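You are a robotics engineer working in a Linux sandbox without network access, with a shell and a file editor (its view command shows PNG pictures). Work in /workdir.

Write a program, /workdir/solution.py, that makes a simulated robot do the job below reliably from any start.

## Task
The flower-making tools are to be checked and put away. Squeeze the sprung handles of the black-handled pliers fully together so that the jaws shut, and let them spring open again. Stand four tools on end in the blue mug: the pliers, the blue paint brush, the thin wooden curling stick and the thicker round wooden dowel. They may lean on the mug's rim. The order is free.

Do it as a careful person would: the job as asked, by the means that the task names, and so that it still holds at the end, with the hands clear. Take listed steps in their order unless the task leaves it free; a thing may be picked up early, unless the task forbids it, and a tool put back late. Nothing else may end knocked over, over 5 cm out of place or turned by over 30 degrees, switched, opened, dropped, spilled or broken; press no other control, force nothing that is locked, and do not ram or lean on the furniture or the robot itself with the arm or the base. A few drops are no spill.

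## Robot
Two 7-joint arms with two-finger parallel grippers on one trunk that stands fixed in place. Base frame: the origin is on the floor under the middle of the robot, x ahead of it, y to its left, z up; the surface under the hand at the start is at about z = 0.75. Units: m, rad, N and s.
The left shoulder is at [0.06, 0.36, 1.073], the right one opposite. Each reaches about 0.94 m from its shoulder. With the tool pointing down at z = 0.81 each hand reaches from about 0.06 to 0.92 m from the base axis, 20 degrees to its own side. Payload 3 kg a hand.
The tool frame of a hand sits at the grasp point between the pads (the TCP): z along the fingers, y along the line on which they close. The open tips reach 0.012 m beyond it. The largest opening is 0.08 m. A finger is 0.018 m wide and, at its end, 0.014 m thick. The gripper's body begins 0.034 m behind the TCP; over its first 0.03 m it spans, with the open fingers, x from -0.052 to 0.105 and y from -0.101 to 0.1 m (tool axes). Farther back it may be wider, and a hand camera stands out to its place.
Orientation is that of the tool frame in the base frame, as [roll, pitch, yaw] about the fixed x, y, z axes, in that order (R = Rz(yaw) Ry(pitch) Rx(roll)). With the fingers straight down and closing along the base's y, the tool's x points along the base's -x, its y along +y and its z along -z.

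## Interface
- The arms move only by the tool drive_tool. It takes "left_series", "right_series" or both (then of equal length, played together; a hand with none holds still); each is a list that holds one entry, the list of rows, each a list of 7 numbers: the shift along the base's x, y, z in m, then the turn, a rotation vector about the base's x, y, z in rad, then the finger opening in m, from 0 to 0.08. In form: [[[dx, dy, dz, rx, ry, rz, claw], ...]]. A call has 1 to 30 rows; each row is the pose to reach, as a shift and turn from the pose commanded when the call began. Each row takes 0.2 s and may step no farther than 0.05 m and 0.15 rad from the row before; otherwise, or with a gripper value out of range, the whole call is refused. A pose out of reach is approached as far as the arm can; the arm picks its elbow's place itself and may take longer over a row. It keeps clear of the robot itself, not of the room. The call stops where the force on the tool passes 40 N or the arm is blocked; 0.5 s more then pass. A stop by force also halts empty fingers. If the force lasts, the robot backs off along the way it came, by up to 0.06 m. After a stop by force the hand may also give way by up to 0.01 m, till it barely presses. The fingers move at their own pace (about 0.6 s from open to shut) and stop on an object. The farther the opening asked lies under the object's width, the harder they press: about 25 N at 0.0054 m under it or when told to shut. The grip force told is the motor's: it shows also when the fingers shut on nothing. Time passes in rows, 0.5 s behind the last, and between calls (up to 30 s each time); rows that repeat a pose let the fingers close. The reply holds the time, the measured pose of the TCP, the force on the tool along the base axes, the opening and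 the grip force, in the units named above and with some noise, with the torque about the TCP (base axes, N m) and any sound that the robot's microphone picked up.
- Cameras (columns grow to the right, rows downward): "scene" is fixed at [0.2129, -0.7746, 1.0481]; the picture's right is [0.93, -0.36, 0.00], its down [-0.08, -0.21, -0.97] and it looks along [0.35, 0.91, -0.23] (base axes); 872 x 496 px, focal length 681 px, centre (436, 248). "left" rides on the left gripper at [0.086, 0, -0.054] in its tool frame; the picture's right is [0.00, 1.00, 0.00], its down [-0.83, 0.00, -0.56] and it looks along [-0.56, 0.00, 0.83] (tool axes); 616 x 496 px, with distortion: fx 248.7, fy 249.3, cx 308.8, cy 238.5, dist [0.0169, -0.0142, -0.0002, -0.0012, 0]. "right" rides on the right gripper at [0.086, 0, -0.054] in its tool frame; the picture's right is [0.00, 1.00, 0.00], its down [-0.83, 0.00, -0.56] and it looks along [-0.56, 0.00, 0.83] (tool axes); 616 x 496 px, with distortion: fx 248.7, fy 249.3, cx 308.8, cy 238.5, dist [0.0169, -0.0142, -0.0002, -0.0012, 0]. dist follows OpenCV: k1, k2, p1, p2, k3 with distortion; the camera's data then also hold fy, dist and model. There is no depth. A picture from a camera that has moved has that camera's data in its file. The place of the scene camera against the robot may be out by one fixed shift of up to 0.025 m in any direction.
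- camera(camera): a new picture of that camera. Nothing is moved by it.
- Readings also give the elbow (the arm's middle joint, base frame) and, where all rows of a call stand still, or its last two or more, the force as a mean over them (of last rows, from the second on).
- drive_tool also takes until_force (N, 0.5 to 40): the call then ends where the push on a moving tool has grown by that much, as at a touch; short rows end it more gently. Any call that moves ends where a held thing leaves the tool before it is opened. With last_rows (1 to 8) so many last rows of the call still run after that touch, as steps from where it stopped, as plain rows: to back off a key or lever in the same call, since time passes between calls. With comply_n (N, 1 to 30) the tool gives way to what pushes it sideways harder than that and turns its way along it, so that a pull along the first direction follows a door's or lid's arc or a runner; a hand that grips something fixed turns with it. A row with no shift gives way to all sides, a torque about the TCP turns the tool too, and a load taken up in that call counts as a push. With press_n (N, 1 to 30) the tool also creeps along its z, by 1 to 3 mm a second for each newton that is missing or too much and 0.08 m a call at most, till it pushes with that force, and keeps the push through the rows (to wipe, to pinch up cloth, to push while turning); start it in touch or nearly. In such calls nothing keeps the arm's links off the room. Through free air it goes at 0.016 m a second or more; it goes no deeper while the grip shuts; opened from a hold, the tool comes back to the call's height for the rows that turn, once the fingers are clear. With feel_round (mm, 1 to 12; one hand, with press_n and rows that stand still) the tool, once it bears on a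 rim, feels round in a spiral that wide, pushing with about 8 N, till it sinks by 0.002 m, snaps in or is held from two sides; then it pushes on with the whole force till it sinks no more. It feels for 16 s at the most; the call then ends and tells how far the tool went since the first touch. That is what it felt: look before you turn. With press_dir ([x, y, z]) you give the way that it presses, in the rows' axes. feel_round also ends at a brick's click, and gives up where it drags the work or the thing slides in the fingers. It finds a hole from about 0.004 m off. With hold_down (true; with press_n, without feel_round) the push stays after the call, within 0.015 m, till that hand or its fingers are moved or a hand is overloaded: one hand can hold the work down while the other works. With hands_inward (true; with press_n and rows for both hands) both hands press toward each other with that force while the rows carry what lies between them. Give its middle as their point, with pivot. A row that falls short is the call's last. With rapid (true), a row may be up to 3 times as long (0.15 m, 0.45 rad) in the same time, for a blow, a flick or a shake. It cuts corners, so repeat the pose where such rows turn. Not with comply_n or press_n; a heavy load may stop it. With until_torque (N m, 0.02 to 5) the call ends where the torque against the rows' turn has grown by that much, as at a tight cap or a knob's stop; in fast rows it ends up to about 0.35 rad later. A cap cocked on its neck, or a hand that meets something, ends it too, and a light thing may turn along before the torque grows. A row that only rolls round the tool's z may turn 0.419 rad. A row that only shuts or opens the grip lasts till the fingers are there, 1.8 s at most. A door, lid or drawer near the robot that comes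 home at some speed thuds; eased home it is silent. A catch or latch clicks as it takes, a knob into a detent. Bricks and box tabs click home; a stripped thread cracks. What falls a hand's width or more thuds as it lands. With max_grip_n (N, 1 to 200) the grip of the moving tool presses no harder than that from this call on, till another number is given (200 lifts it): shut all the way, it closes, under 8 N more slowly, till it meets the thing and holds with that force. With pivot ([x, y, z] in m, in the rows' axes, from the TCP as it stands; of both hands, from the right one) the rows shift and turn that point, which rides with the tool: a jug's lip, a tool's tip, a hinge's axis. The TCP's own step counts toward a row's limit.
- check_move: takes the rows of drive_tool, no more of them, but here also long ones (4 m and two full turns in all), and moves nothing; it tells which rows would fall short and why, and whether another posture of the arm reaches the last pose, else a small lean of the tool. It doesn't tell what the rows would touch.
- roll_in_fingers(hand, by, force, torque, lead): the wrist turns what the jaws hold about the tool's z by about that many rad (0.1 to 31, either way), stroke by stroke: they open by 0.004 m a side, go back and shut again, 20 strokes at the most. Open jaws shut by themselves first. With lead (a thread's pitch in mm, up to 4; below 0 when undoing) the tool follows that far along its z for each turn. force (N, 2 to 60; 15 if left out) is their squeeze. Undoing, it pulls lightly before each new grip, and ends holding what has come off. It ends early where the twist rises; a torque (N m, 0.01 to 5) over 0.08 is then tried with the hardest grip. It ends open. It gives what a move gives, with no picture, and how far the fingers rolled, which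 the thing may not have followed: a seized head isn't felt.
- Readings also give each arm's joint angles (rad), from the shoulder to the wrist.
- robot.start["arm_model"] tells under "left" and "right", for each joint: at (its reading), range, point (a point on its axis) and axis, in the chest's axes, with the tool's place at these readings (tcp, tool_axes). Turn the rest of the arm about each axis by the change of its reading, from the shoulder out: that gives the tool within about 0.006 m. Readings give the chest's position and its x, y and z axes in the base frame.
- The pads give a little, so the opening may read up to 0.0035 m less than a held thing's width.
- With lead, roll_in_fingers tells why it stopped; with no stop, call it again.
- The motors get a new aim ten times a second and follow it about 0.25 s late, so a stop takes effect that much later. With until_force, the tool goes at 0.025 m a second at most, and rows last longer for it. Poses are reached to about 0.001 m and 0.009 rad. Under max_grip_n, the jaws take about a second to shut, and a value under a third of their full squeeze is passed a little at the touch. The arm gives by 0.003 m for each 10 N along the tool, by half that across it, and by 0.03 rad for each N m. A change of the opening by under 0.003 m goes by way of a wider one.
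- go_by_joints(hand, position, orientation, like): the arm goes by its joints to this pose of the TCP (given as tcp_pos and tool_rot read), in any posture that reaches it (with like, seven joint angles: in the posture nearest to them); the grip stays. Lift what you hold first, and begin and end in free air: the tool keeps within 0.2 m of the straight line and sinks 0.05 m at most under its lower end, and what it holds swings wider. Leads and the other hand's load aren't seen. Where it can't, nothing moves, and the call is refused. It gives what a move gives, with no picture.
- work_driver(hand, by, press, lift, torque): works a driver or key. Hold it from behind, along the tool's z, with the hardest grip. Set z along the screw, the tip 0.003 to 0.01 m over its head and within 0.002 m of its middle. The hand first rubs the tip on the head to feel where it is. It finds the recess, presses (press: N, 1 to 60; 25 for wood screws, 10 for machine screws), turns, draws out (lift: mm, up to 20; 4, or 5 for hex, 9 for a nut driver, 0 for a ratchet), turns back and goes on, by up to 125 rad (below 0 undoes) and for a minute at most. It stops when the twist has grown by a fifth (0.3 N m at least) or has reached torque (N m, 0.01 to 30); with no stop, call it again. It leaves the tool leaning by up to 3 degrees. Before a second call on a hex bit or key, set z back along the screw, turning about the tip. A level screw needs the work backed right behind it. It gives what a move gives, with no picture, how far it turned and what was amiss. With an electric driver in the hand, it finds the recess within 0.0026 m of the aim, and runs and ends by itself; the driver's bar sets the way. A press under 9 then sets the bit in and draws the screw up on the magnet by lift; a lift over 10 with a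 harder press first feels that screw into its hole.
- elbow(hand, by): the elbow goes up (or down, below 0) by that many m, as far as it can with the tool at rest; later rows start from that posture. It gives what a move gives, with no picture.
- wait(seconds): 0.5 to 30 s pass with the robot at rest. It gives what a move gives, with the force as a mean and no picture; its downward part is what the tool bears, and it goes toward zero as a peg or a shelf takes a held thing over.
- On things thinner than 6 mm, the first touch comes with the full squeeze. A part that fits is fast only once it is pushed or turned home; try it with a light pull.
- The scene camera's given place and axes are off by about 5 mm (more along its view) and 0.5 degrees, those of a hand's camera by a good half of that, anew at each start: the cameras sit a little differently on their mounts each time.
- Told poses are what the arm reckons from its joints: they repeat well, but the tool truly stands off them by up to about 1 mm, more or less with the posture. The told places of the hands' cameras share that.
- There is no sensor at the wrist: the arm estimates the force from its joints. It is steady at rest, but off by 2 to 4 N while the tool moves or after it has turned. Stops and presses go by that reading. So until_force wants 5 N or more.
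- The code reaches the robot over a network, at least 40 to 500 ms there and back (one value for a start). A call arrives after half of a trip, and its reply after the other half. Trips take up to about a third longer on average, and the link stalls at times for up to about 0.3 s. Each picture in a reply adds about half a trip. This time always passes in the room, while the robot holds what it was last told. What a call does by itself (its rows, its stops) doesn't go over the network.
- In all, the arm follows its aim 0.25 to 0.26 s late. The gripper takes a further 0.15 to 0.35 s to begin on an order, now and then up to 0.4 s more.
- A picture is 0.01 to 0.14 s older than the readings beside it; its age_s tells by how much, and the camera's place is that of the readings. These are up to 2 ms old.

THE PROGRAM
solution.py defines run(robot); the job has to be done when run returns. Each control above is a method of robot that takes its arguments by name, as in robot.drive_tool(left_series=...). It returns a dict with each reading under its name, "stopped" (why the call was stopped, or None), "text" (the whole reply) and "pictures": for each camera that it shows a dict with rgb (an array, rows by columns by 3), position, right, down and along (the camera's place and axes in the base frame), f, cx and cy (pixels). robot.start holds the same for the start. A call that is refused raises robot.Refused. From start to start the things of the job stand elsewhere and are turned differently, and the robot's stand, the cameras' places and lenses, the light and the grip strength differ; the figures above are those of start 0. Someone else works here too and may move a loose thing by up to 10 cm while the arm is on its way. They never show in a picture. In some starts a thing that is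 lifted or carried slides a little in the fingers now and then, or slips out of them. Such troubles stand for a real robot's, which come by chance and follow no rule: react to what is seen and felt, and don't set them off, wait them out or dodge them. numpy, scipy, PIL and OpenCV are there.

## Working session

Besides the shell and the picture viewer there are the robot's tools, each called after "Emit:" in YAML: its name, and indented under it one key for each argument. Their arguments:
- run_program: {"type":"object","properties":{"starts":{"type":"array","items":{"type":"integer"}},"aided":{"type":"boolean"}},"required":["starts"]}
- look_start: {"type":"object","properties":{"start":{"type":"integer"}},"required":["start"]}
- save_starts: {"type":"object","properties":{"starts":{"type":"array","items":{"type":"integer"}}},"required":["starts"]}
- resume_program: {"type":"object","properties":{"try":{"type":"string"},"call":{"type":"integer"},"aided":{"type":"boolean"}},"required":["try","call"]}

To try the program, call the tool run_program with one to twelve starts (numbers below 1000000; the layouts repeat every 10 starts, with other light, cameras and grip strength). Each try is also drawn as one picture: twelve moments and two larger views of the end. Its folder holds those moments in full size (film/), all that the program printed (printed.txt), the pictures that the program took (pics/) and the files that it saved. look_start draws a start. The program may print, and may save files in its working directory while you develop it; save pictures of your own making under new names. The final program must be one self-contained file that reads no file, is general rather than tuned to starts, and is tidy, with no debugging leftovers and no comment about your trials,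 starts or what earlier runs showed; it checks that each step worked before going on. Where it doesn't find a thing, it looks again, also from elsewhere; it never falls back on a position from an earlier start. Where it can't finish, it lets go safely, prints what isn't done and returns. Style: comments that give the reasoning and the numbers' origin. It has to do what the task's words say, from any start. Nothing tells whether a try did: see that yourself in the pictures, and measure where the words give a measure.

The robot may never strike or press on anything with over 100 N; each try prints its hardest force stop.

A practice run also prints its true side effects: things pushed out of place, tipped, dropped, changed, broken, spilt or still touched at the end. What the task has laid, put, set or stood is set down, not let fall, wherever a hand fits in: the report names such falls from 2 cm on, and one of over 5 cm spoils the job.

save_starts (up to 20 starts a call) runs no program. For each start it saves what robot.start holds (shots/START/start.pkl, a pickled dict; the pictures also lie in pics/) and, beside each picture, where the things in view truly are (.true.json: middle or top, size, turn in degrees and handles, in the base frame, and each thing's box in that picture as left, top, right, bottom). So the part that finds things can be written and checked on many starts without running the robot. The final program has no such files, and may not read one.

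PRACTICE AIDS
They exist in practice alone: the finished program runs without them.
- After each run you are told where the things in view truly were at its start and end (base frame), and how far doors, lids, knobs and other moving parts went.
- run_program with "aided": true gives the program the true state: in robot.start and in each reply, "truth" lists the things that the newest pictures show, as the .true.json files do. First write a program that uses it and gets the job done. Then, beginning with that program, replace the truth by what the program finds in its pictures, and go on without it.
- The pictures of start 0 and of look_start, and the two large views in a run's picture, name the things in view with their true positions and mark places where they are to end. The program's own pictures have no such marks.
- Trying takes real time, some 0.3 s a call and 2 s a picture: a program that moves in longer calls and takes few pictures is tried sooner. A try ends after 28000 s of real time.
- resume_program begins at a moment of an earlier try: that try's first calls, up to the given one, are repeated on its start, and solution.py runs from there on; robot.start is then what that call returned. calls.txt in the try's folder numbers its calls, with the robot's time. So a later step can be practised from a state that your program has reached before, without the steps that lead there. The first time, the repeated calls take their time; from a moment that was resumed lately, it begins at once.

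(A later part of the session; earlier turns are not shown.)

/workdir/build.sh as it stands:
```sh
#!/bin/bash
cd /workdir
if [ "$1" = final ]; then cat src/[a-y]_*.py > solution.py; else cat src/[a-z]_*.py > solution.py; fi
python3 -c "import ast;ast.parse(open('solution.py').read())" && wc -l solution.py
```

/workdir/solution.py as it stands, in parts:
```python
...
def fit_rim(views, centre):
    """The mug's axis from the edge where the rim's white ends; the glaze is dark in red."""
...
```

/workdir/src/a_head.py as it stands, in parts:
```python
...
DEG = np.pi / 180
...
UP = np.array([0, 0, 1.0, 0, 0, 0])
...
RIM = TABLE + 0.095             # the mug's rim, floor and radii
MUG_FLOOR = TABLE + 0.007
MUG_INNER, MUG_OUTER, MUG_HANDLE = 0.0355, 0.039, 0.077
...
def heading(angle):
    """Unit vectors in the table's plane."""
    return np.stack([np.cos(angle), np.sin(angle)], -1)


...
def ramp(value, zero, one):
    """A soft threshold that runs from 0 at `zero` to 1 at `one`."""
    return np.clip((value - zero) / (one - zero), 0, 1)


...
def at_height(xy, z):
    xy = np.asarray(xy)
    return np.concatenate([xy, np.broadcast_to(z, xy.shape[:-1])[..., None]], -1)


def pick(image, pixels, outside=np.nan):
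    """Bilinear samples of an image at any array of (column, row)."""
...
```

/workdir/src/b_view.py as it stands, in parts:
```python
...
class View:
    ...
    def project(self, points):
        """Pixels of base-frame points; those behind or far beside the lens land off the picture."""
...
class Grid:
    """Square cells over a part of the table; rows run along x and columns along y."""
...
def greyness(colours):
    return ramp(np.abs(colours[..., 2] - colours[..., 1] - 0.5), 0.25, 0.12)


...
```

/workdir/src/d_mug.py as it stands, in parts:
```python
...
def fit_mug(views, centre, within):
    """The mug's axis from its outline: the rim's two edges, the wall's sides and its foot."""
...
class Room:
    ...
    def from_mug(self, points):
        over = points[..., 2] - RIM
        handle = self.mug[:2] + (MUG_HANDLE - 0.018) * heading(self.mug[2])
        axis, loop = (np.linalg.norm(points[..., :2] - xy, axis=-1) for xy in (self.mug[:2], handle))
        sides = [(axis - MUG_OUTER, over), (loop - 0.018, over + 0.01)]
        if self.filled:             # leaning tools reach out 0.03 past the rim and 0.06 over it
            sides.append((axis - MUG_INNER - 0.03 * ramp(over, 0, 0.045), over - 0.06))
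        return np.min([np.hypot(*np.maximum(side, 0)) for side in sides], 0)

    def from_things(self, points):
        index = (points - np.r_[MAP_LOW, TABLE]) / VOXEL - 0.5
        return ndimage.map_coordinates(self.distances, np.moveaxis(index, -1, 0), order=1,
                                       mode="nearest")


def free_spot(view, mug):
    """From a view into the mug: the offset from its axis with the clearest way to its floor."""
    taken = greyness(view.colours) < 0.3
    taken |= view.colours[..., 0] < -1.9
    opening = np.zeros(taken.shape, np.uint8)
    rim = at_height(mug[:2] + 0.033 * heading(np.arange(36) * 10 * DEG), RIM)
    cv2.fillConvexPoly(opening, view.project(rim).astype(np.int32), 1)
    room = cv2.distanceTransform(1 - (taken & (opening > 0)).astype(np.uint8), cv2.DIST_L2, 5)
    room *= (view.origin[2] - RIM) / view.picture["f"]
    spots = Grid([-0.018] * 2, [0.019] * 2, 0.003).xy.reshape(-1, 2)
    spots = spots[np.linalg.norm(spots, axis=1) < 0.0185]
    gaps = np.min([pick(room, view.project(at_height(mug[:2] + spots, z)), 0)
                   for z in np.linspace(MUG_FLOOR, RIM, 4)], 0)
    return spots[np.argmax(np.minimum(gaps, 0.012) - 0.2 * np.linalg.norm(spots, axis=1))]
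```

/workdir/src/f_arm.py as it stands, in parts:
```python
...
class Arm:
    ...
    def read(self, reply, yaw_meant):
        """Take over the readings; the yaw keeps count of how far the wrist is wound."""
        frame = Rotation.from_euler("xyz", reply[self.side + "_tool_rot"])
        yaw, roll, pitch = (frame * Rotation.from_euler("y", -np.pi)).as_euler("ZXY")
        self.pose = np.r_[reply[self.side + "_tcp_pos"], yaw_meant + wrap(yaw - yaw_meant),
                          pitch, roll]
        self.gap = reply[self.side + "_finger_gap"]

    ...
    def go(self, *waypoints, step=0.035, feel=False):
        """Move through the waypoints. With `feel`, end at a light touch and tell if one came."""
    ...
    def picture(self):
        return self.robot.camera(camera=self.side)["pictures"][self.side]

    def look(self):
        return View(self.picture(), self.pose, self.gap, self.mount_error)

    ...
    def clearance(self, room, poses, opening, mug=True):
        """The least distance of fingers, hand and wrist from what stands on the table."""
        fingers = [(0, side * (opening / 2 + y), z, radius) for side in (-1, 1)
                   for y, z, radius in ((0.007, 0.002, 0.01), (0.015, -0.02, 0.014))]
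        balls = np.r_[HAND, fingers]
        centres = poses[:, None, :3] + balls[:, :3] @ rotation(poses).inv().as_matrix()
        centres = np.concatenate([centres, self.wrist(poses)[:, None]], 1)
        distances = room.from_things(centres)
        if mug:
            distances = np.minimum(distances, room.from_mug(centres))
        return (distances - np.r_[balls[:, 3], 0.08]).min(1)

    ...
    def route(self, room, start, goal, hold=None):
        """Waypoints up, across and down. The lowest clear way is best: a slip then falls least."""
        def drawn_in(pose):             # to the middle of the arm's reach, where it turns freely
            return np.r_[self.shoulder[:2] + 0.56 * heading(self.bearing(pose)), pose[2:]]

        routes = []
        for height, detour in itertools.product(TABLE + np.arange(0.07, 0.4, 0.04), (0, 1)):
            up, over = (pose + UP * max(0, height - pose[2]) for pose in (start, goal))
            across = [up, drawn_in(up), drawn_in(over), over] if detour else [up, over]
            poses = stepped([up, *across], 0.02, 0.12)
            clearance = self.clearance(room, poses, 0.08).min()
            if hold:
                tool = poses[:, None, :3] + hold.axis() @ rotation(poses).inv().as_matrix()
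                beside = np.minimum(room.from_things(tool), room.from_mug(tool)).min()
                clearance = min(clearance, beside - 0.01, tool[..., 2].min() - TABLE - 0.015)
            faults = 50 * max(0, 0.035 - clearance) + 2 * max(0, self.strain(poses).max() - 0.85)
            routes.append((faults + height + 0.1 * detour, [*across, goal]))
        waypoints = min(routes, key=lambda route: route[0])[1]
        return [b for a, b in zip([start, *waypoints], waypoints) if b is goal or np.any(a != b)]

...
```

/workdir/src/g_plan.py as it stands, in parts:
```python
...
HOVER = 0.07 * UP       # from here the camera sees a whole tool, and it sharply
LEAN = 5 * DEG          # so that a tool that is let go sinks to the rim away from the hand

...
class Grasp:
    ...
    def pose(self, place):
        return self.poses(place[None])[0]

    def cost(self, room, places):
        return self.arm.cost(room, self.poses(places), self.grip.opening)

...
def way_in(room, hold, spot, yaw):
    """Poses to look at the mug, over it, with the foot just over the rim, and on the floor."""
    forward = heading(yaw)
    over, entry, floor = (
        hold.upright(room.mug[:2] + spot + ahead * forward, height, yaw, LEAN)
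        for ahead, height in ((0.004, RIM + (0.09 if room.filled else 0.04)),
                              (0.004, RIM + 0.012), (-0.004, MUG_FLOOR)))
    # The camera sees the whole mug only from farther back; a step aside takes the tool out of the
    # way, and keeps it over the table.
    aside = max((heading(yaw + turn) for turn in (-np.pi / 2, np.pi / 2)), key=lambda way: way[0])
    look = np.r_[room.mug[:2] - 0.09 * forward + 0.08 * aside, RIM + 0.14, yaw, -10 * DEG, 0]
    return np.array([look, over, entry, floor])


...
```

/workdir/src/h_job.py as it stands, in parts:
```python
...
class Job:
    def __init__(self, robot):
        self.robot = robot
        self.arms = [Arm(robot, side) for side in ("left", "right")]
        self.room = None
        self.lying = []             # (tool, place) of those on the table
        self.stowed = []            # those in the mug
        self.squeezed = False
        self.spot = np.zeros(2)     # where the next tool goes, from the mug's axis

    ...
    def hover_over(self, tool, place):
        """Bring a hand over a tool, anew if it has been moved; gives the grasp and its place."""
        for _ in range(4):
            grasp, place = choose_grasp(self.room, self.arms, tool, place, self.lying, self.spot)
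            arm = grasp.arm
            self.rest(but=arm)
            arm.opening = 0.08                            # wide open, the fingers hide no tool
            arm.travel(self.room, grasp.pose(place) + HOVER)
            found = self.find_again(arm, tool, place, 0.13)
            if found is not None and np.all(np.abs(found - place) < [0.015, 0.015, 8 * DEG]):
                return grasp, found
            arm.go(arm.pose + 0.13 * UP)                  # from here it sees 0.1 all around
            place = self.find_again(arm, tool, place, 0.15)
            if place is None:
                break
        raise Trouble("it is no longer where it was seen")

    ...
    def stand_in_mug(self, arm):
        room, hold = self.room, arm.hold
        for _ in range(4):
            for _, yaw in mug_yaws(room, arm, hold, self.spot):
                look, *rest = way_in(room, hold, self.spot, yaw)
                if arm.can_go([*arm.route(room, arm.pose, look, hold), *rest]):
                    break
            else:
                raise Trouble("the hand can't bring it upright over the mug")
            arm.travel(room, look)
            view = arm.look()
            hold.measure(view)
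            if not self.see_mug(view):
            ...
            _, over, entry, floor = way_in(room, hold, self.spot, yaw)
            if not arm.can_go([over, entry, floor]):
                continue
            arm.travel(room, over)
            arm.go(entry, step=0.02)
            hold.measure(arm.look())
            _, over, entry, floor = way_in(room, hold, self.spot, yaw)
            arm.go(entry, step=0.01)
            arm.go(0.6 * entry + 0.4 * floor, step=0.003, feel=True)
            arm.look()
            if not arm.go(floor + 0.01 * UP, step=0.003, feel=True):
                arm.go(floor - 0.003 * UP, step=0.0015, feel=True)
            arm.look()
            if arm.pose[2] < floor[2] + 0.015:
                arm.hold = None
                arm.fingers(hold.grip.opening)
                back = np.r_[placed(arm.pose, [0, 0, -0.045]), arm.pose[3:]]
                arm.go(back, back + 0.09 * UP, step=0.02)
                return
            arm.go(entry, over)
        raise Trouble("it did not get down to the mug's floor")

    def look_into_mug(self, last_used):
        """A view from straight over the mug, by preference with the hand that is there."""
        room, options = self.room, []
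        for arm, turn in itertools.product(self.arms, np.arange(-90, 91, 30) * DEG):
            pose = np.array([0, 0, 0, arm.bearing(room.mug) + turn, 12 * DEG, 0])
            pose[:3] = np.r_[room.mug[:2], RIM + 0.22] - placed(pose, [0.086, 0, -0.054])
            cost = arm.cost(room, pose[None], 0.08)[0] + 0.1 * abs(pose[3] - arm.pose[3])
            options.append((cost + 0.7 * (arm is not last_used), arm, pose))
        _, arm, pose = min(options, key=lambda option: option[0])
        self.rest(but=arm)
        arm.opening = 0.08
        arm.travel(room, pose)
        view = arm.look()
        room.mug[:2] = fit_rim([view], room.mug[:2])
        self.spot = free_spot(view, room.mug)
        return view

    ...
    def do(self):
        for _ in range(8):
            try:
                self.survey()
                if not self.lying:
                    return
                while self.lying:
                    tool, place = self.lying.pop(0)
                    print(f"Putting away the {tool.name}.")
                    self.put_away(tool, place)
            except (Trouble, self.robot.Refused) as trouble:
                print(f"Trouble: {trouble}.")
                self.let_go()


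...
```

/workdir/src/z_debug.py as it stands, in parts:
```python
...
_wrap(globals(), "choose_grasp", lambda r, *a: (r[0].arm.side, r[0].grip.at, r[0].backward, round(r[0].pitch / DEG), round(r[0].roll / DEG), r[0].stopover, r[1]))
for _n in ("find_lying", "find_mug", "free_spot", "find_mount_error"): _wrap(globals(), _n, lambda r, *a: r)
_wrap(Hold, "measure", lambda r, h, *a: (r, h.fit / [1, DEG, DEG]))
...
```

```bash
cd /workdir && python3 - <<'E'
s=open('src/d_mug.py').read()
old=s[s.index("        sides = [(axis - MUG_OUTER"):s.index("    def from_things")]
new='''        return np.minimum(np.hypot(*np.maximum([axis - MUG_OUTER, over], 0)),
                          np.hypot(*np.maximum([loop - 0.018, over + 0.01], 0)))

    def from_contents(self, points):
        """Tools in the mug may lean out 0.03 past its rim, or stand 0.08 over it."""
        if not self.filled:
            return np.full(points.shape[:-1], np.inf)
        over, axis = points[..., 2] - RIM, np.linalg.norm(points[..., :2] - self.mug[:2], axis=-1)
        beside = axis - MUG_INNER - 0.03 * ramp(over, 0, 0.045)
        return np.hypot(*np.maximum([beside, over - 0.08], 0))

'''
s=s.replace(old,new)
old=s[s.index("def free_spot"):]
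new='''def free_spots(view, mug):
    """From a view into the mug: offsets from its axis, the one with the clearest way down first."""
    taken = greyness(view.colours) < 0.3
    taken |= view.colours[..., 0] < -1.9
    opening = np.zeros(taken.shape, np.uint8)
    rim = at_height(mug[:2] + 0.033 * heading(np.arange(36) * 10 * DEG), RIM)
    cv2.fillConvexPoly(opening, view.project(rim).astype(np.int32), 1)
    room = cv2.distanceTransform(1 - (taken & (opening > 0)).astype(np.uint8), cv2.DIST_L2, 5)
    room *= (view.origin[2] - RIM) / view.picture["f"]
    spots = Grid([-0.018] * 2, [0.019] * 2, 0.003).xy.reshape(-1, 2)
    spots = spots[np.linalg.norm(spots, axis=1) < 0.0185]
    gaps = np.min([pick(room, view.project(at_height(mug[:2] + spots, z)), 0)
                   for z in np.linspace(MUG_FLOOR, RIM, 4)], 0)
    chosen = []
    for spot in spots[np.argsort(0.2 * np.linalg.norm(spots, axis=1) - np.minimum(gaps, 0.012))]:
        if all(np.linalg.norm(spot - other) > 0.014 for other in chosen):
            chosen.append(spot)
    return chosen

'''
s=s.replace(old,new)
open('src/d_mug.py','w').write(s)

s=open('src/f_arm.py').read()
old=s[s.index("        distances = room.from_things(centres)"):s.index("    def cost")]
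new='''        radii = np.r_[balls[:, 3], 0.08]
        gaps = [room.from_things(centres) - radii]
        if mug:         # the room that its tools may take is better avoided, but mostly empty
            gaps += [room.from_mug(centres) - radii,
                     np.maximum(room.from_contents(centres) - radii, 0.006)]
        return np.min(gaps, (0, 2))

'''
s=s.replace(old,new).replace('''                beside = np.minimum(room.from_things(tool), room.from_mug(tool)).min()
''','''                beside = np.min([room.from_things(tool), room.from_mug(tool),
                                 room.from_contents(tool) + 0.03])
''')
open('src/f_arm.py','w').write(s)

s=open('src/g_plan.py').read()
s=s.replace("LEAN = 5 * DEG ","LEAN = 10 * DEG").replace("(0.004, RIM + (0.09 if","(0.007, RIM + (0.1 if").replace("(0.004, RIM + 0.012), (-0.004, MUG_FLOOR)","(0.007, RIM + 0.012), (-0.008, MUG_FLOOR)")
open('src/g_plan.py','w').write(s)

s=open('src/h_job.py').read()
s=s.replace("self.spot = np.zeros(2)     # where the next tool goes","self.spots = [np.zeros(2)]  # where the next tool may go").replace("self.spot = free_spot(","self.spots = free_spots(").replace("self.spot)","self.spots[0])").replace("self.spot,","self.spots[0],")
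s=s.replace("room.mug[:2] = fit_rim([view], room.mug[:2])","room.mug[:2], _ = fit_mug([view], room.mug[:2], 0.02)")
s=s.replace("            arm.go(entry, over)\n","            arm.go(entry, over)\n            self.spots.append(self.spots.pop(0))\n").replace("for _ in range(8):","for _ in range(4):")
s=s.replace('''                arm.go(floor - 0.003 * UP, step=0.0015, feel=True)
            arm.look()
''','''                arm.go(floor - 0.005 * UP, step=0.0015, feel=True)
''').replace("0.6 * entry + 0.4 * floor","0.68 * entry + 0.32 * floor").replace("cost = arm.cost(room, pose[None], 0.08)[0]","cost = arm.cost(room, pose[None], 0.08, mug=False)[0]")
open('src/h_job.py','w').write(s)
s=open('src/z_debug.py').read()
s=s.replace('"free_spot"','"free_spots"')
open('src/z_debug.py','w').write(s)
E
./build.sh; python3 /tmp/t6.py | grep -E "pliers|\[ ?0\.[0-9]+ +-?0\.[0-9]+ +[0-9]|no hand"
```

```text
1192 solution.py
0 pliers left -0.044 False 30 0 None strain [0.] clr [0.029] [(0.0, 0)] 0.3s
1 pliers right 0.018 True 0 0 [0.626 0.04  1.571] strain [0.] clr [0.055] [(0.21, 60)] 0.2s
1 wooden right 0 False 0 0 [ 0.546 -0.4    3.665] strain [0.] clr [0.032] [(0.56, 60)] 0.5s
2 pliers left -0.044 False 30 0 None strain [0.] clr [0.095] [(0.0, 0)] 0.2s
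3 pliers left -0.044 False 30 0 None strain [0.] clr [0.172] [(0.67, 0)] 0.3s
4 pliers left -0.044 False 30 0 None strain [0.12] clr [0.059] [(0.0, 0)] 0.3s
5 pliers right -0.044 False 30 0 None strain [0.] clr [0.102] [(0.35, 100)] 0.3s
6 pliers left -0.044 False 20 0 None strain [0.] clr [0.013] [(0.0, 0)] 0.3s
6 paint  right 0 False 0 0 [ 0.504 -0.2    3.665] strain [0.] clr [0.028] [(0.0, 0)] 0.3s
7 pliers left -0.044 False 20 0 None strain [0.] clr [0.017] [(0.0, 0)] 0.3s
8 pliers right -0.044 False 30 0 None strain [0.] clr [0.114] [(0.0, 0)] 0.3s
8 paint  left 0 False 0 0 [0.634 0.32  1.571] strain [0.] clr [0.027] [(0.0, 0)] 0.3s
9 pliers left -0.044 False 20 0 None strain [0.] clr [0.019] [(0.02, 0)] 0.3s
9 wooden right -0.025 False 0 -6 [ 0.71  -0.36   4.712] strain [0.679] clr [0.023] [(0.24, -40)] 0.5s
```

Emit:
run_program:
  starts: [0,1,2,3]
  aided: true

```text
start 0: the program ran to its end; ended at 69 s after 51 calls; force stops 0; side effects: pliers is still touched; pliers/arm is still touched; picture: runs/006_start0/film.png
truly, at the start (base frame, m): pliers handle middle [0.611, 0.247, 0.754], turned to -0.0 degrees (shut 0.0, open 14.0); black-handled pliers middle [0.59, 0.263, 0.755], turned 76.0 degrees; spare mug top [0.634, -0.104, 0.757], turned -100.0 degrees; blue paint brush middle [0.458, 0.16, 0.754], turned -109.0 degrees; wooden curling stick middle [0.477, 0.458, 0.754], turned 111.0 degrees; long wooden dowel middle [0.587, -0.306, 0.755], turned -1.0 degrees; blue mug middle [0.631, -0.122, 0.797], turned -100.0 degrees; glue nozzle cap middle [0.825, -0.267, 0.862], turned -105.0 degrees; number 3 glue bottle middle [0.825, -0.267, 0.796], turned -105.0 degrees; black wax crayon middle [0.749, -0.076, 0.757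], turned 13.0 degrees; pale pink crepe paper scrap middle [0.795, -0.155, 0.751], its own corners [[0.823, -0.148, 0.75], [0.788, -0.131, 0.75], [0.762, -0.164, 0.75], [0.807, -0.179, 0.75]], 100% lying open; lilac crepe paper swatch middle [0.804, -0.2, 0.75], its own corners [[0.837, -0.181, 0.75], [0.776, -0.181, 0.75], [0.773, -0.214, 0.75], [0.829, -0.223, 0.75]], 100% lying open; purple pastel pan middle [0.83, -0.088, 0.756], turned 180.0 degrees; pale pink crepe paper scrap middle [0.781, 0.004, 0.752], its own corners [[0.801, 0.027, 0.752], [0.779, 0.048, 0.754], [0.755, -0.026, 0.75], [0.793, -0.033, 0.751]], 100% lying open; cream pastel stick middle [0.914, -0.225, 0.778], turned 178.0 degrees; bright blue pastel stick middle [0.917, -0.192, 0.778], turned 179.0 degrees
truly, at the end (base frame, m): pliers handle middle [0.609, 0.03, 0.955], turned to 14.0 degrees (shut 0.0, open 14.0); black-handled pliers middle [0.591, 0.021, 0.948], turned 151.0 degrees; spare mug top [0.634, -0.104, 0.757], turned -100.0 degrees; blue paint brush middle [0.458, 0.16, 0.754], turned -109.0 degrees; wooden curling stick middle [0.477, 0.458, 0.754], turned 111.0 degrees; long wooden dowel middle [0.587, -0.306, 0.755], turned -1.0 degrees; blue mug middle [0.631, -0.122, 0.797], turned -100.0 degrees; crimper crank middle [0.559, -0.765, 0.893], turned to 0.0 degrees (shut 0.0, open 360.0); black wax crayon middle [0.749, -0.076, 0.757], turned 13.0 degrees; pale pink crepe paper scrap middle [0.781, 0.004, 0.752], its own corners [[0.801, 0.027, 0.752], [0.779, 0.048, 0.754], [0.755, -0.026, 0.75], [0.793, -0.033, 0.751]], 100% lying open; crimper rear roller middle [0.573, -0.795, 0.885], turned to 0.0 degrees (shut 0.0, open 360.0); plywood table sign middle [0.863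, 0.068, 0.835], turned 83.0 degrees; masking tape middle [0.75, 0.18, 0.762], turned 180.0 degrees; pale pink crepe paper scrap middle [0.815, 0.088, 0.753], its own corners [[0.838, 0.096, 0.75], [0.807, 0.121, 0.753], [0.793, 0.079, 0.762], [0.822, 0.056, 0.75]], 100% lying open; purple pastel pan middle [0.83, -0.088, 0.756], turned 180.0 degrees; pale pink crepe paper scrap middle [0.795, -0.155, 0.751], its own corners [[0.823, -0.148, 0.75], [0.788, -0.131, 0.75], [0.762, -0.164, 0.75], [0.807, -0.179, 0.75]], 100% lying open
truly, parts that move: pliers handle turns from 0 (shut) to 14 (open) degrees: -0 at the start, -0 to 14 on the way, 14 at the end; crimper crank turns from 0 (shut) to 360 (open) degrees: 0 at the start, 0 to 0 on the way, 0 at the end; crimper rear roller turns from 0 (shut) to 360 (open) degrees: 0 at the start, 0 to 0 on the way, 0 at the end
Putting away the pliers.
Traceback (most recent call last):
  File "solution.py", line 1189, in run
    try: _run(_Proxy(robot))
         ~~~~^^^^^^^^^^^^^^^
  File "solution.py", line 1143, in run
    job.do()
    ~~~~~~^^
  File "solution.py", line 1135, in do
    self.put_away(tool, place)
    ~~~~~~~~~~~~~^^^^^^^^^^^^^
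  File "solution.py", line 1105, in put_away
    self.stand_in_mug(grasp.arm)
    ~~~~~~~~~~~~~~~~~^^^^^^^^^^^
  File "solution.py", line 1059, in stand_in_mug
    hold.measure(view)
    ~~~~~~~~~~~~^^^^^^
  File "solution.py", line 1182, in g
    r = f(*a, **k); _note("   >", name, fmt(r, *a)); return r
                                        ~~~^^^^^^^
  File "solution.py", line 1186, in <lambda>
    _wrap(Hold, "measure", lambda r, h, *a: (r, h.fit / [1, DEG, DEG]))
                                                ~~~~~~^~~~~~~~~~~~~~~
ValueError: operands could not be broadcast together with shapes (4,) (3,)

start 1: the program ran to its end; ended at 114 s after 73 calls; force stops 0; side effects: pliers is still touched; pliers/arm is still touched; picture: runs/006_start1/film.png
truly, at the start (base frame, m): pliers handle middle [0.639, -0.131, 0.754], turned to -0.0 degrees (shut 0.0, open 14.0); black-handled pliers middle [0.619, -0.114, 0.755], turned 73.0 degrees; spare mug top [0.442, -0.127, 0.757], turned -36.0 degrees; blue paint brush middle [0.581, 0.213, 0.754], turned -17.0 degrees; wooden curling stick middle [0.441, 0.347, 0.754], turned 69.0 degrees; long wooden dowel middle [0.598, -0.527, 0.755], turned 27.0 degrees; masking tape middle [0.75, 0.18, 0.762], turned 180.0 degrees; blue mug middle [0.457, -0.138, 0.797], turned -36.0 degrees; plywood table sign middle [0.863, 0.068, 0.835], turned 83.0 degrees; glue nozzle cap middle [0.825, -0.267, 0.862], turned -105.0 degrees; pale pink crepe paper scrap middle [0.815, 0.088, 0.753], its own corners [[0.838, 0.096, 0.75], [0.807, 0.121, 0.753], [0.793, 0.079, 0.762], [0.822, 0.056, 0.75]], 100% lying open; glue nozzle cap middle [0.93, 0.222, 0.862], turned 172.0 degrees; black crepe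 paper piece middle [0.845, 0.156, 0.751], its own corners [[0.872, 0.168, 0.755], [0.832, 0.179, 0.751], [0.819, 0.147, 0.755], [0.856, 0.132, 0.751]], 100% lying open; pale pink crepe paper scrap middle [0.781, 0.004, 0.752], its own corners [[0.801, 0.027, 0.752], [0.779, 0.048, 0.754], [0.755, -0.026, 0.75], [0.793, -0.033, 0.751]], 100% lying open; number 3 glue bottle middle [0.825, -0.267, 0.796], turned -105.0 degrees; grey backing card middle [0.74, 0.35, 0.75], turned 174.0 degrees
truly, at the end (base frame, m): pliers handle middle [0.444, 0.018, 0.96], turned to 14.0 degrees (shut 0.0, open 14.0); black-handled pliers middle [0.424, 0.014, 0.955], turned 137.0 degrees; spare mug top [0.442, -0.127, 0.757], turned -36.0 degrees; blue paint brush middle [0.581, 0.213, 0.754], turned -17.0 degrees; wooden curling stick middle [0.441, 0.347, 0.754], turned 69.0 degrees; long wooden dowel middle [0.598, -0.527, 0.755], turned 27.0 degrees; blue mug middle [0.457, -0.138, 0.797], turned -36.0 degrees; crimper crank middle [0.559, -0.765, 0.893], turned to 0.0 degrees (shut 0.0, open 360.0); black wax crayon middle [0.749, -0.076, 0.757], turned 13.0 degrees; pale pink crepe paper scrap middle [0.781, 0.004, 0.752], its own corners [[0.801, 0.027, 0.752], [0.779, 0.048, 0.754], [0.755, -0.026, 0.75], [0.793, -0.033, 0.751]], 100% lying open; blue bottle vase middle [0.73, -0.5, 0.823], turned 180.0 degrees; masking tape middle [0.75, 0.18, 0.762], turned 180.0 degrees; kraft card strip middle [0.69, -0.73, 0.75], turned -174.0 degrees; pale pink crepe paper scrap middle [0.815, 0.088, 0.753], its own corners [[0.838, 0.096, 0.75], [0.807, 0.121, 0.753], [0.793, 0.079, 0.762], [0.822, 0.056, 0.75]], 100% lying open; pale pink crepe paper scrap middle [0.795, -0.155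, 0.751], its own corners [[0.823, -0.148, 0.75], [0.788, -0.131, 0.75], [0.762, -0.164, 0.75], [0.807, -0.179, 0.75]], 100% lying open
truly, parts that move: pliers handle turns from 0 (shut) to 14 (open) degrees: -0 at the start, -0 to 14 on the way, 14 at the end; crimper crank turns from 0 (shut) to 360 (open) degrees: 0 at the start, 0 to 0 on the way, 0 at the end; crimper rear roller turns from 0 (shut) to 360 (open) degrees: 0 at the start, 0 to 0 on the way, 0 at the end
Putting away the pliers.
Traceback (most recent call last):
  File "solution.py", line 1189, in run
    try: _run(_Proxy(robot))
         ~~~~^^^^^^^^^^^^^^^
  File "solution.py", line 1143, in run
    job.do()
    ~~~~~~^^
  File "solution.py", line 1135, in do
    self.put_away(tool, place)
    ~~~~~~~~~~~~~^^^^^^^^^^^^^
  File "solution.py", line 1105, in put_away
    self.stand_in_mug(grasp.arm)
    ~~~~~~~~~~~~~~~~~^^^^^^^^^^^
  File "solution.py", line 1059, in stand_in_mug
    hold.measure(view)
    ~~~~~~~~~~~~^^^^^^
  File "solution.py", line 1182, in g
    r = f(*a, **k); _note("   >", name, fmt(r, *a)); return r
                                        ~~~^^^^^^^
  File "solution.py", line 1186, in <lambda>
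    _wrap(Hold, "measure", lambda r, h, *a: (r, h.fit / [1, DEG, DEG]))
                                                ~~~~~~^~~~~~~~~~~~~~~
ValueError: operands could not be broadcast together with shapes (4,) (3,)

start 2: the program ran to its end; ended at 81 s after 51 calls; force stops 0; side effects: pliers is still touched; pliers/arm is still touched; picture: runs/006_start2/film.png
truly, at the start (base frame, m): pliers handle middle [0.517, 0.126, 0.754], turned to -0.0 degrees (shut 0.0, open 14.0); black-handled pliers middle [0.491, 0.129, 0.755], turned 106.0 degrees; spare mug top [0.688, -0.205, 0.757], turned -90.0 degrees; blue paint brush middle [0.521, 0.349, 0.754], turned -174.0 degrees; wooden curling stick middle [0.608, 0.14, 0.754], turned -51.0 degrees; long wooden dowel middle [0.52, -0.435, 0.755], turned 149.0 degrees; blue mug middle [0.688, -0.223, 0.797], turned -90.0 degrees; glue nozzle cap middle [0.825, -0.267, 0.862], turned -105.0 degrees; number 3 glue bottle middle [0.825, -0.267, 0.796], turned -105.0 degrees; blue bottle vase middle [0.73, -0.5, 0.823], turned 180.0 degrees; lilac crepe paper swatch middle [0.804, -0.2, 0.75], its own corners [[0.837, -0.181, 0.75], [0.776, -0.181, 0.75], [0.773, -0.214, 0.75], [0.829, -0.223, 0.75]], 100% lying open; pale pink crepe paper scrap middle [0.795, -0.155, 0.751], its own corners [[0.823, -0.148, 0.75], [0.788, -0.131, 0.75], [0.762, -0.164, 0.75], [0.807, -0.179, 0.75]], 100% lying open; black wax crayon middle [0.749, -0.076, 0.757], turned 13.0 degrees; white pastel stick middle [0.913, -0.308, 0.778], turned 179.0 degrees; masking tape middle [0.75, 0.18, 0.762], turned 180.0 degrees; dark violet pastel stick middle [0.916, -0.291, 0.778], turned -180.0 degrees
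truly, at the end (base frame, m): pliers handle middle [0.67, -0.067, 0.956], turned to 14.0 degrees (shut 0.0, open 14.0); black-handled pliers middle [0.652, -0.075, 0.949], turned 146.0 degrees; spare mug top [0.688, -0.205, 0.757], turned -90.0 degrees; blue paint brush middle [0.521, 0.349, 0.754], turned -174.0 degrees; wooden curling stick middle [0.608, 0.14, 0.754], turned -51.0 degrees; long wooden dowel middle [0.52, -0.435, 0.755], turned 149.0 degrees; blue mug middle [0.688, -0.223, 0.797], turned -90.0 degrees; black wax crayon middle [0.749, -0.076, 0.757], turned 13.0 degrees; pale pink crepe paper scrap middle [0.781, 0.004, 0.752], its own corners [[0.801, 0.027, 0.752], [0.779, 0.048, 0.754], [0.755, -0.026, 0.75], [0.793, -0.033, 0.751]], 100% lying open; glue nozzle cap middle [0.825, -0.267, 0.862], turned -105.0 degrees; pale pink crepe paper scrap middle [0.795, -0.155, 0.751], its own corners [[0.823, -0.148, 0.75], [0.788, -0.131, 0.75], [0.762, -0.164, 0.75], [0.807, -0.179, 0.75]], 100% lying open; crimper crank middle [0.559, -0.765, 0.893], turned to 0.0 degrees (shut 0.0, open 360.0); purple pastel pan middle [0.83, -0.088, 0.756], turned 180.0 degrees; lilac crepe paper swatch middle [0.804, -0.2, 0.75], its own corners [[0.837, -0.181, 0.75], [0.776, -0.181, 0.75], [0.773, -0.214, 0.75], [0.829, -0.223, 0.75]], 100% lying open; plywood table sign middle [0.863, 0.068, 0.835], turned 83.0 degrees; crimper rear roller middle [0.573, -0.795, 0.885], turned to 0.0 degrees (shut 0.0, open 360.0)
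truly, parts that move: pliers handle turns from 0 (shut) to 14 (open) degrees: -0 at the start, -0 to 14 on the way, 14 at the end; crimper crank turns from 0 (shut) to 360 (open) degrees: 0 at the start, 0 to 0 on the way, 0 at the end; crimper rear roller turns from 0 (shut) to 360 (open) degrees: 0 at the start, 0 to 0 on the way, 0 at the end
Putting away the pliers.
Traceback (most recent call last):
  File "solution.py", line 1189, in run
    try: _run(_Proxy(robot))
         ~~~~^^^^^^^^^^^^^^^
  File "solution.py", line 1143, in run
    job.do()
    ~~~~~~^^
  File "solution.py", line 1135, in do
    self.put_away(tool, place)
    ~~~~~~~~~~~~~^^^^^^^^^^^^^
  File "solution.py", line 1105, in put_away
    self.stand_in_mug(grasp.arm)
    ~~~~~~~~~~~~~~~~~^^^^^^^^^^^
  File "solution.py", line 1059, in stand_in_mug
    hold.measure(view)
    ~~~~~~~~~~~~^^^^^^
  File "solution.py", line 1182, in g
    r = f(*a, **k); _note("   >", name, fmt(r, *a)); return r
                                        ~~~^^^^^^^
  File "solution.py", line 1186, in <lambda>
    _wrap(Hold, "measure", lambda r, h, *a: (r, h.fit / [1, DEG, DEG]))
                                                ~~~~~~^~~~~~~~~~~~~~~
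ValueError: operands could not be broadcast together with shapes (4,) (3,)

start 3: the program ran to its end; ended at 71 s after 51 calls; force stops 0; side effects: pliers is still touched; pliers/arm is still touched; picture: runs/006_start3/film.png
truly, at the start (base frame, m): pliers handle middle [0.412, -0.09, 0.754], turned to -0.0 degrees (shut 0.0, open 14.0); black-handled pliers middle [0.388, -0.079, 0.755], turned 88.0 degrees; spare mug top [0.63, -0.344, 0.757], turned -47.0 degrees; blue paint brush middle [0.419, 0.132, 0.754], turned 51.0 degrees; wooden curling stick middle [0.467, 0.305, 0.754], turned -7.0 degrees; long wooden dowel middle [0.494, -0.417, 0.755], turned 43.0 degrees; blue mug middle [0.642, -0.357, 0.797], turned -47.0 degrees; masking tape middle [0.7, 0.13, 0.762], turned 180.0 degrees; pale pink crepe paper scrap middle [0.731, -0.046, 0.752], its own corners [[0.751, -0.023, 0.752], [0.729, -0.002, 0.754], [0.705, -0.076, 0.75], [0.743, -0.083, 0.751]], 100% lying open; glue nozzle cap middle [0.775, -0.317, 0.862], turned -105.0 degrees; pale pink crepe paper scrap middle [0.765, 0.038, 0.753], its own corners [[0.788, 0.046, 0.75], [0.757, 0.071, 0.753], [0.743, 0.029, 0.762], [0.772, 0.006, 0.75]], 100% lying open; black wax crayon middle [0.699, -0.126, 0.757], turned 13.0 degrees; plywood table sign middle [0.813, 0.018, 0.835], turned 83.0 degrees; grey backing card middle [0.69, 0.3, 0.75], turned 174.0 degrees; number 3 glue bottle middle [0.775, -0.317, 0.796], turned -105.0 degrees; black crepe paper piece middle [0.795, 0.106, 0.751], its own corners [[0.822, 0.118, 0.755], [0.782, 0.129, 0.751], [0.769, 0.098, 0.755], [0.806, 0.082, 0.751]], 100% lying open
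truly, at the end (base frame, m): pliers handle middle [0.635, -0.205, 0.955], turned to 14.0 degrees (shut 0.0, open 14.0); black-handled pliers middle [0.615, -0.21, 0.948], turned 137.0 degrees; spare mug top [0.63, -0.344, 0.757], turned -47.0 degrees; blue paint brush middle [0.419, 0.132, 0.754], turned 51.0 degrees; wooden curling stick middle [0.467, 0.305, 0.754], turned -7.0 degrees; long wooden dowel middle [0.494, -0.417, 0.755], turned 43.0 degrees; glue nozzle cap middle [0.775, -0.317, 0.862], turned -105.0 degrees; blue mug middle [0.642, -0.357, 0.797], turned -47.0 degrees; number 3 glue bottle middle [0.775, -0.317, 0.796], turned -105.0 degrees; black wax crayon middle [0.699, -0.126, 0.757], turned 13.0 degrees; pale pink crepe paper scrap middle [0.745, -0.205, 0.751], its own corners [[0.773, -0.198, 0.75], [0.738, -0.181, 0.75], [0.712, -0.214, 0.75], [0.757, -0.229, 0.75]], 100% lying open; lilac crepe paper swatch middle [0.754, -0.25, 0.75], its own corners [[0.787, -0.231, 0.75], [0.726, -0.231, 0.75], [0.723, -0.264, 0.75], [0.779, -0.273, 0.75]], 100% lying open; purple pastel pan middle [0.78, -0.138, 0.756], turned 180.0 degrees; crimper crank middle [0.509, -0.815, 0.893], turned to 0.0 degrees (shut 0.0, open 360.0); pale pink crepe paper scrap middle [0.731, -0.046, 0.752], its own corners [[0.751, -0.023, 0.752], [0.729, -0.002, 0.754], [0.705, -0.076, 0.75], [0.743, -0.083, 0.751]], 100% lying open; bright blue pastel stick middle [0.867, -0.242, 0.778], turned 179.0 degrees
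truly, parts that move: pliers handle turns from 0 (shut) to 14 (open) degrees: -0 at the start, -0 to 14 on the way, 14 at the end; crimper crank turns from 0 (shut) to 360 (open) degrees: 0 at the start, 0 to 0 on the way, 0 at the end; crimper rear roller turns from 0 (shut) to 360 (open) degrees: 0 at the start, 0 to 0 on the way, 0 at the end
Putting away the pliers.
Traceback (most recent call last):
  File "solution.py", line 1189, in run
    try: _run(_Proxy(robot))
         ~~~~^^^^^^^^^^^^^^^
  File "solution.py", line 1143, in run
    job.do()
    ~~~~~~^^
  File "solution.py", line 1135, in do
    self.put_away(tool, place)
    ~~~~~~~~~~~~~^^^^^^^^^^^^^
  File "solution.py", line 1105, in put_away
    self.stand_in_mug(grasp.arm)
    ~~~~~~~~~~~~~~~~~^^^^^^^^^^^
  File "solution.py", line 1059, in stand_in_mug
    hold.measure(view)
    ~~~~~~~~~~~~^^^^^^
  File "solution.py", line 1182, in g
    r = f(*a, **k); _note("   >", name, fmt(r, *a)); return r
                                        ~~~^^^^^^^
  File "solution.py", line 1186, in <lambda>
    _wrap(Hold, "measure", lambda r, h, *a: (r, h.fit / [1, DEG, DEG]))
                                                ~~~~~~^~~~~~~~~~~~~~~
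ValueError: operands could not be broadcast together with shapes (4,) (3,)
```

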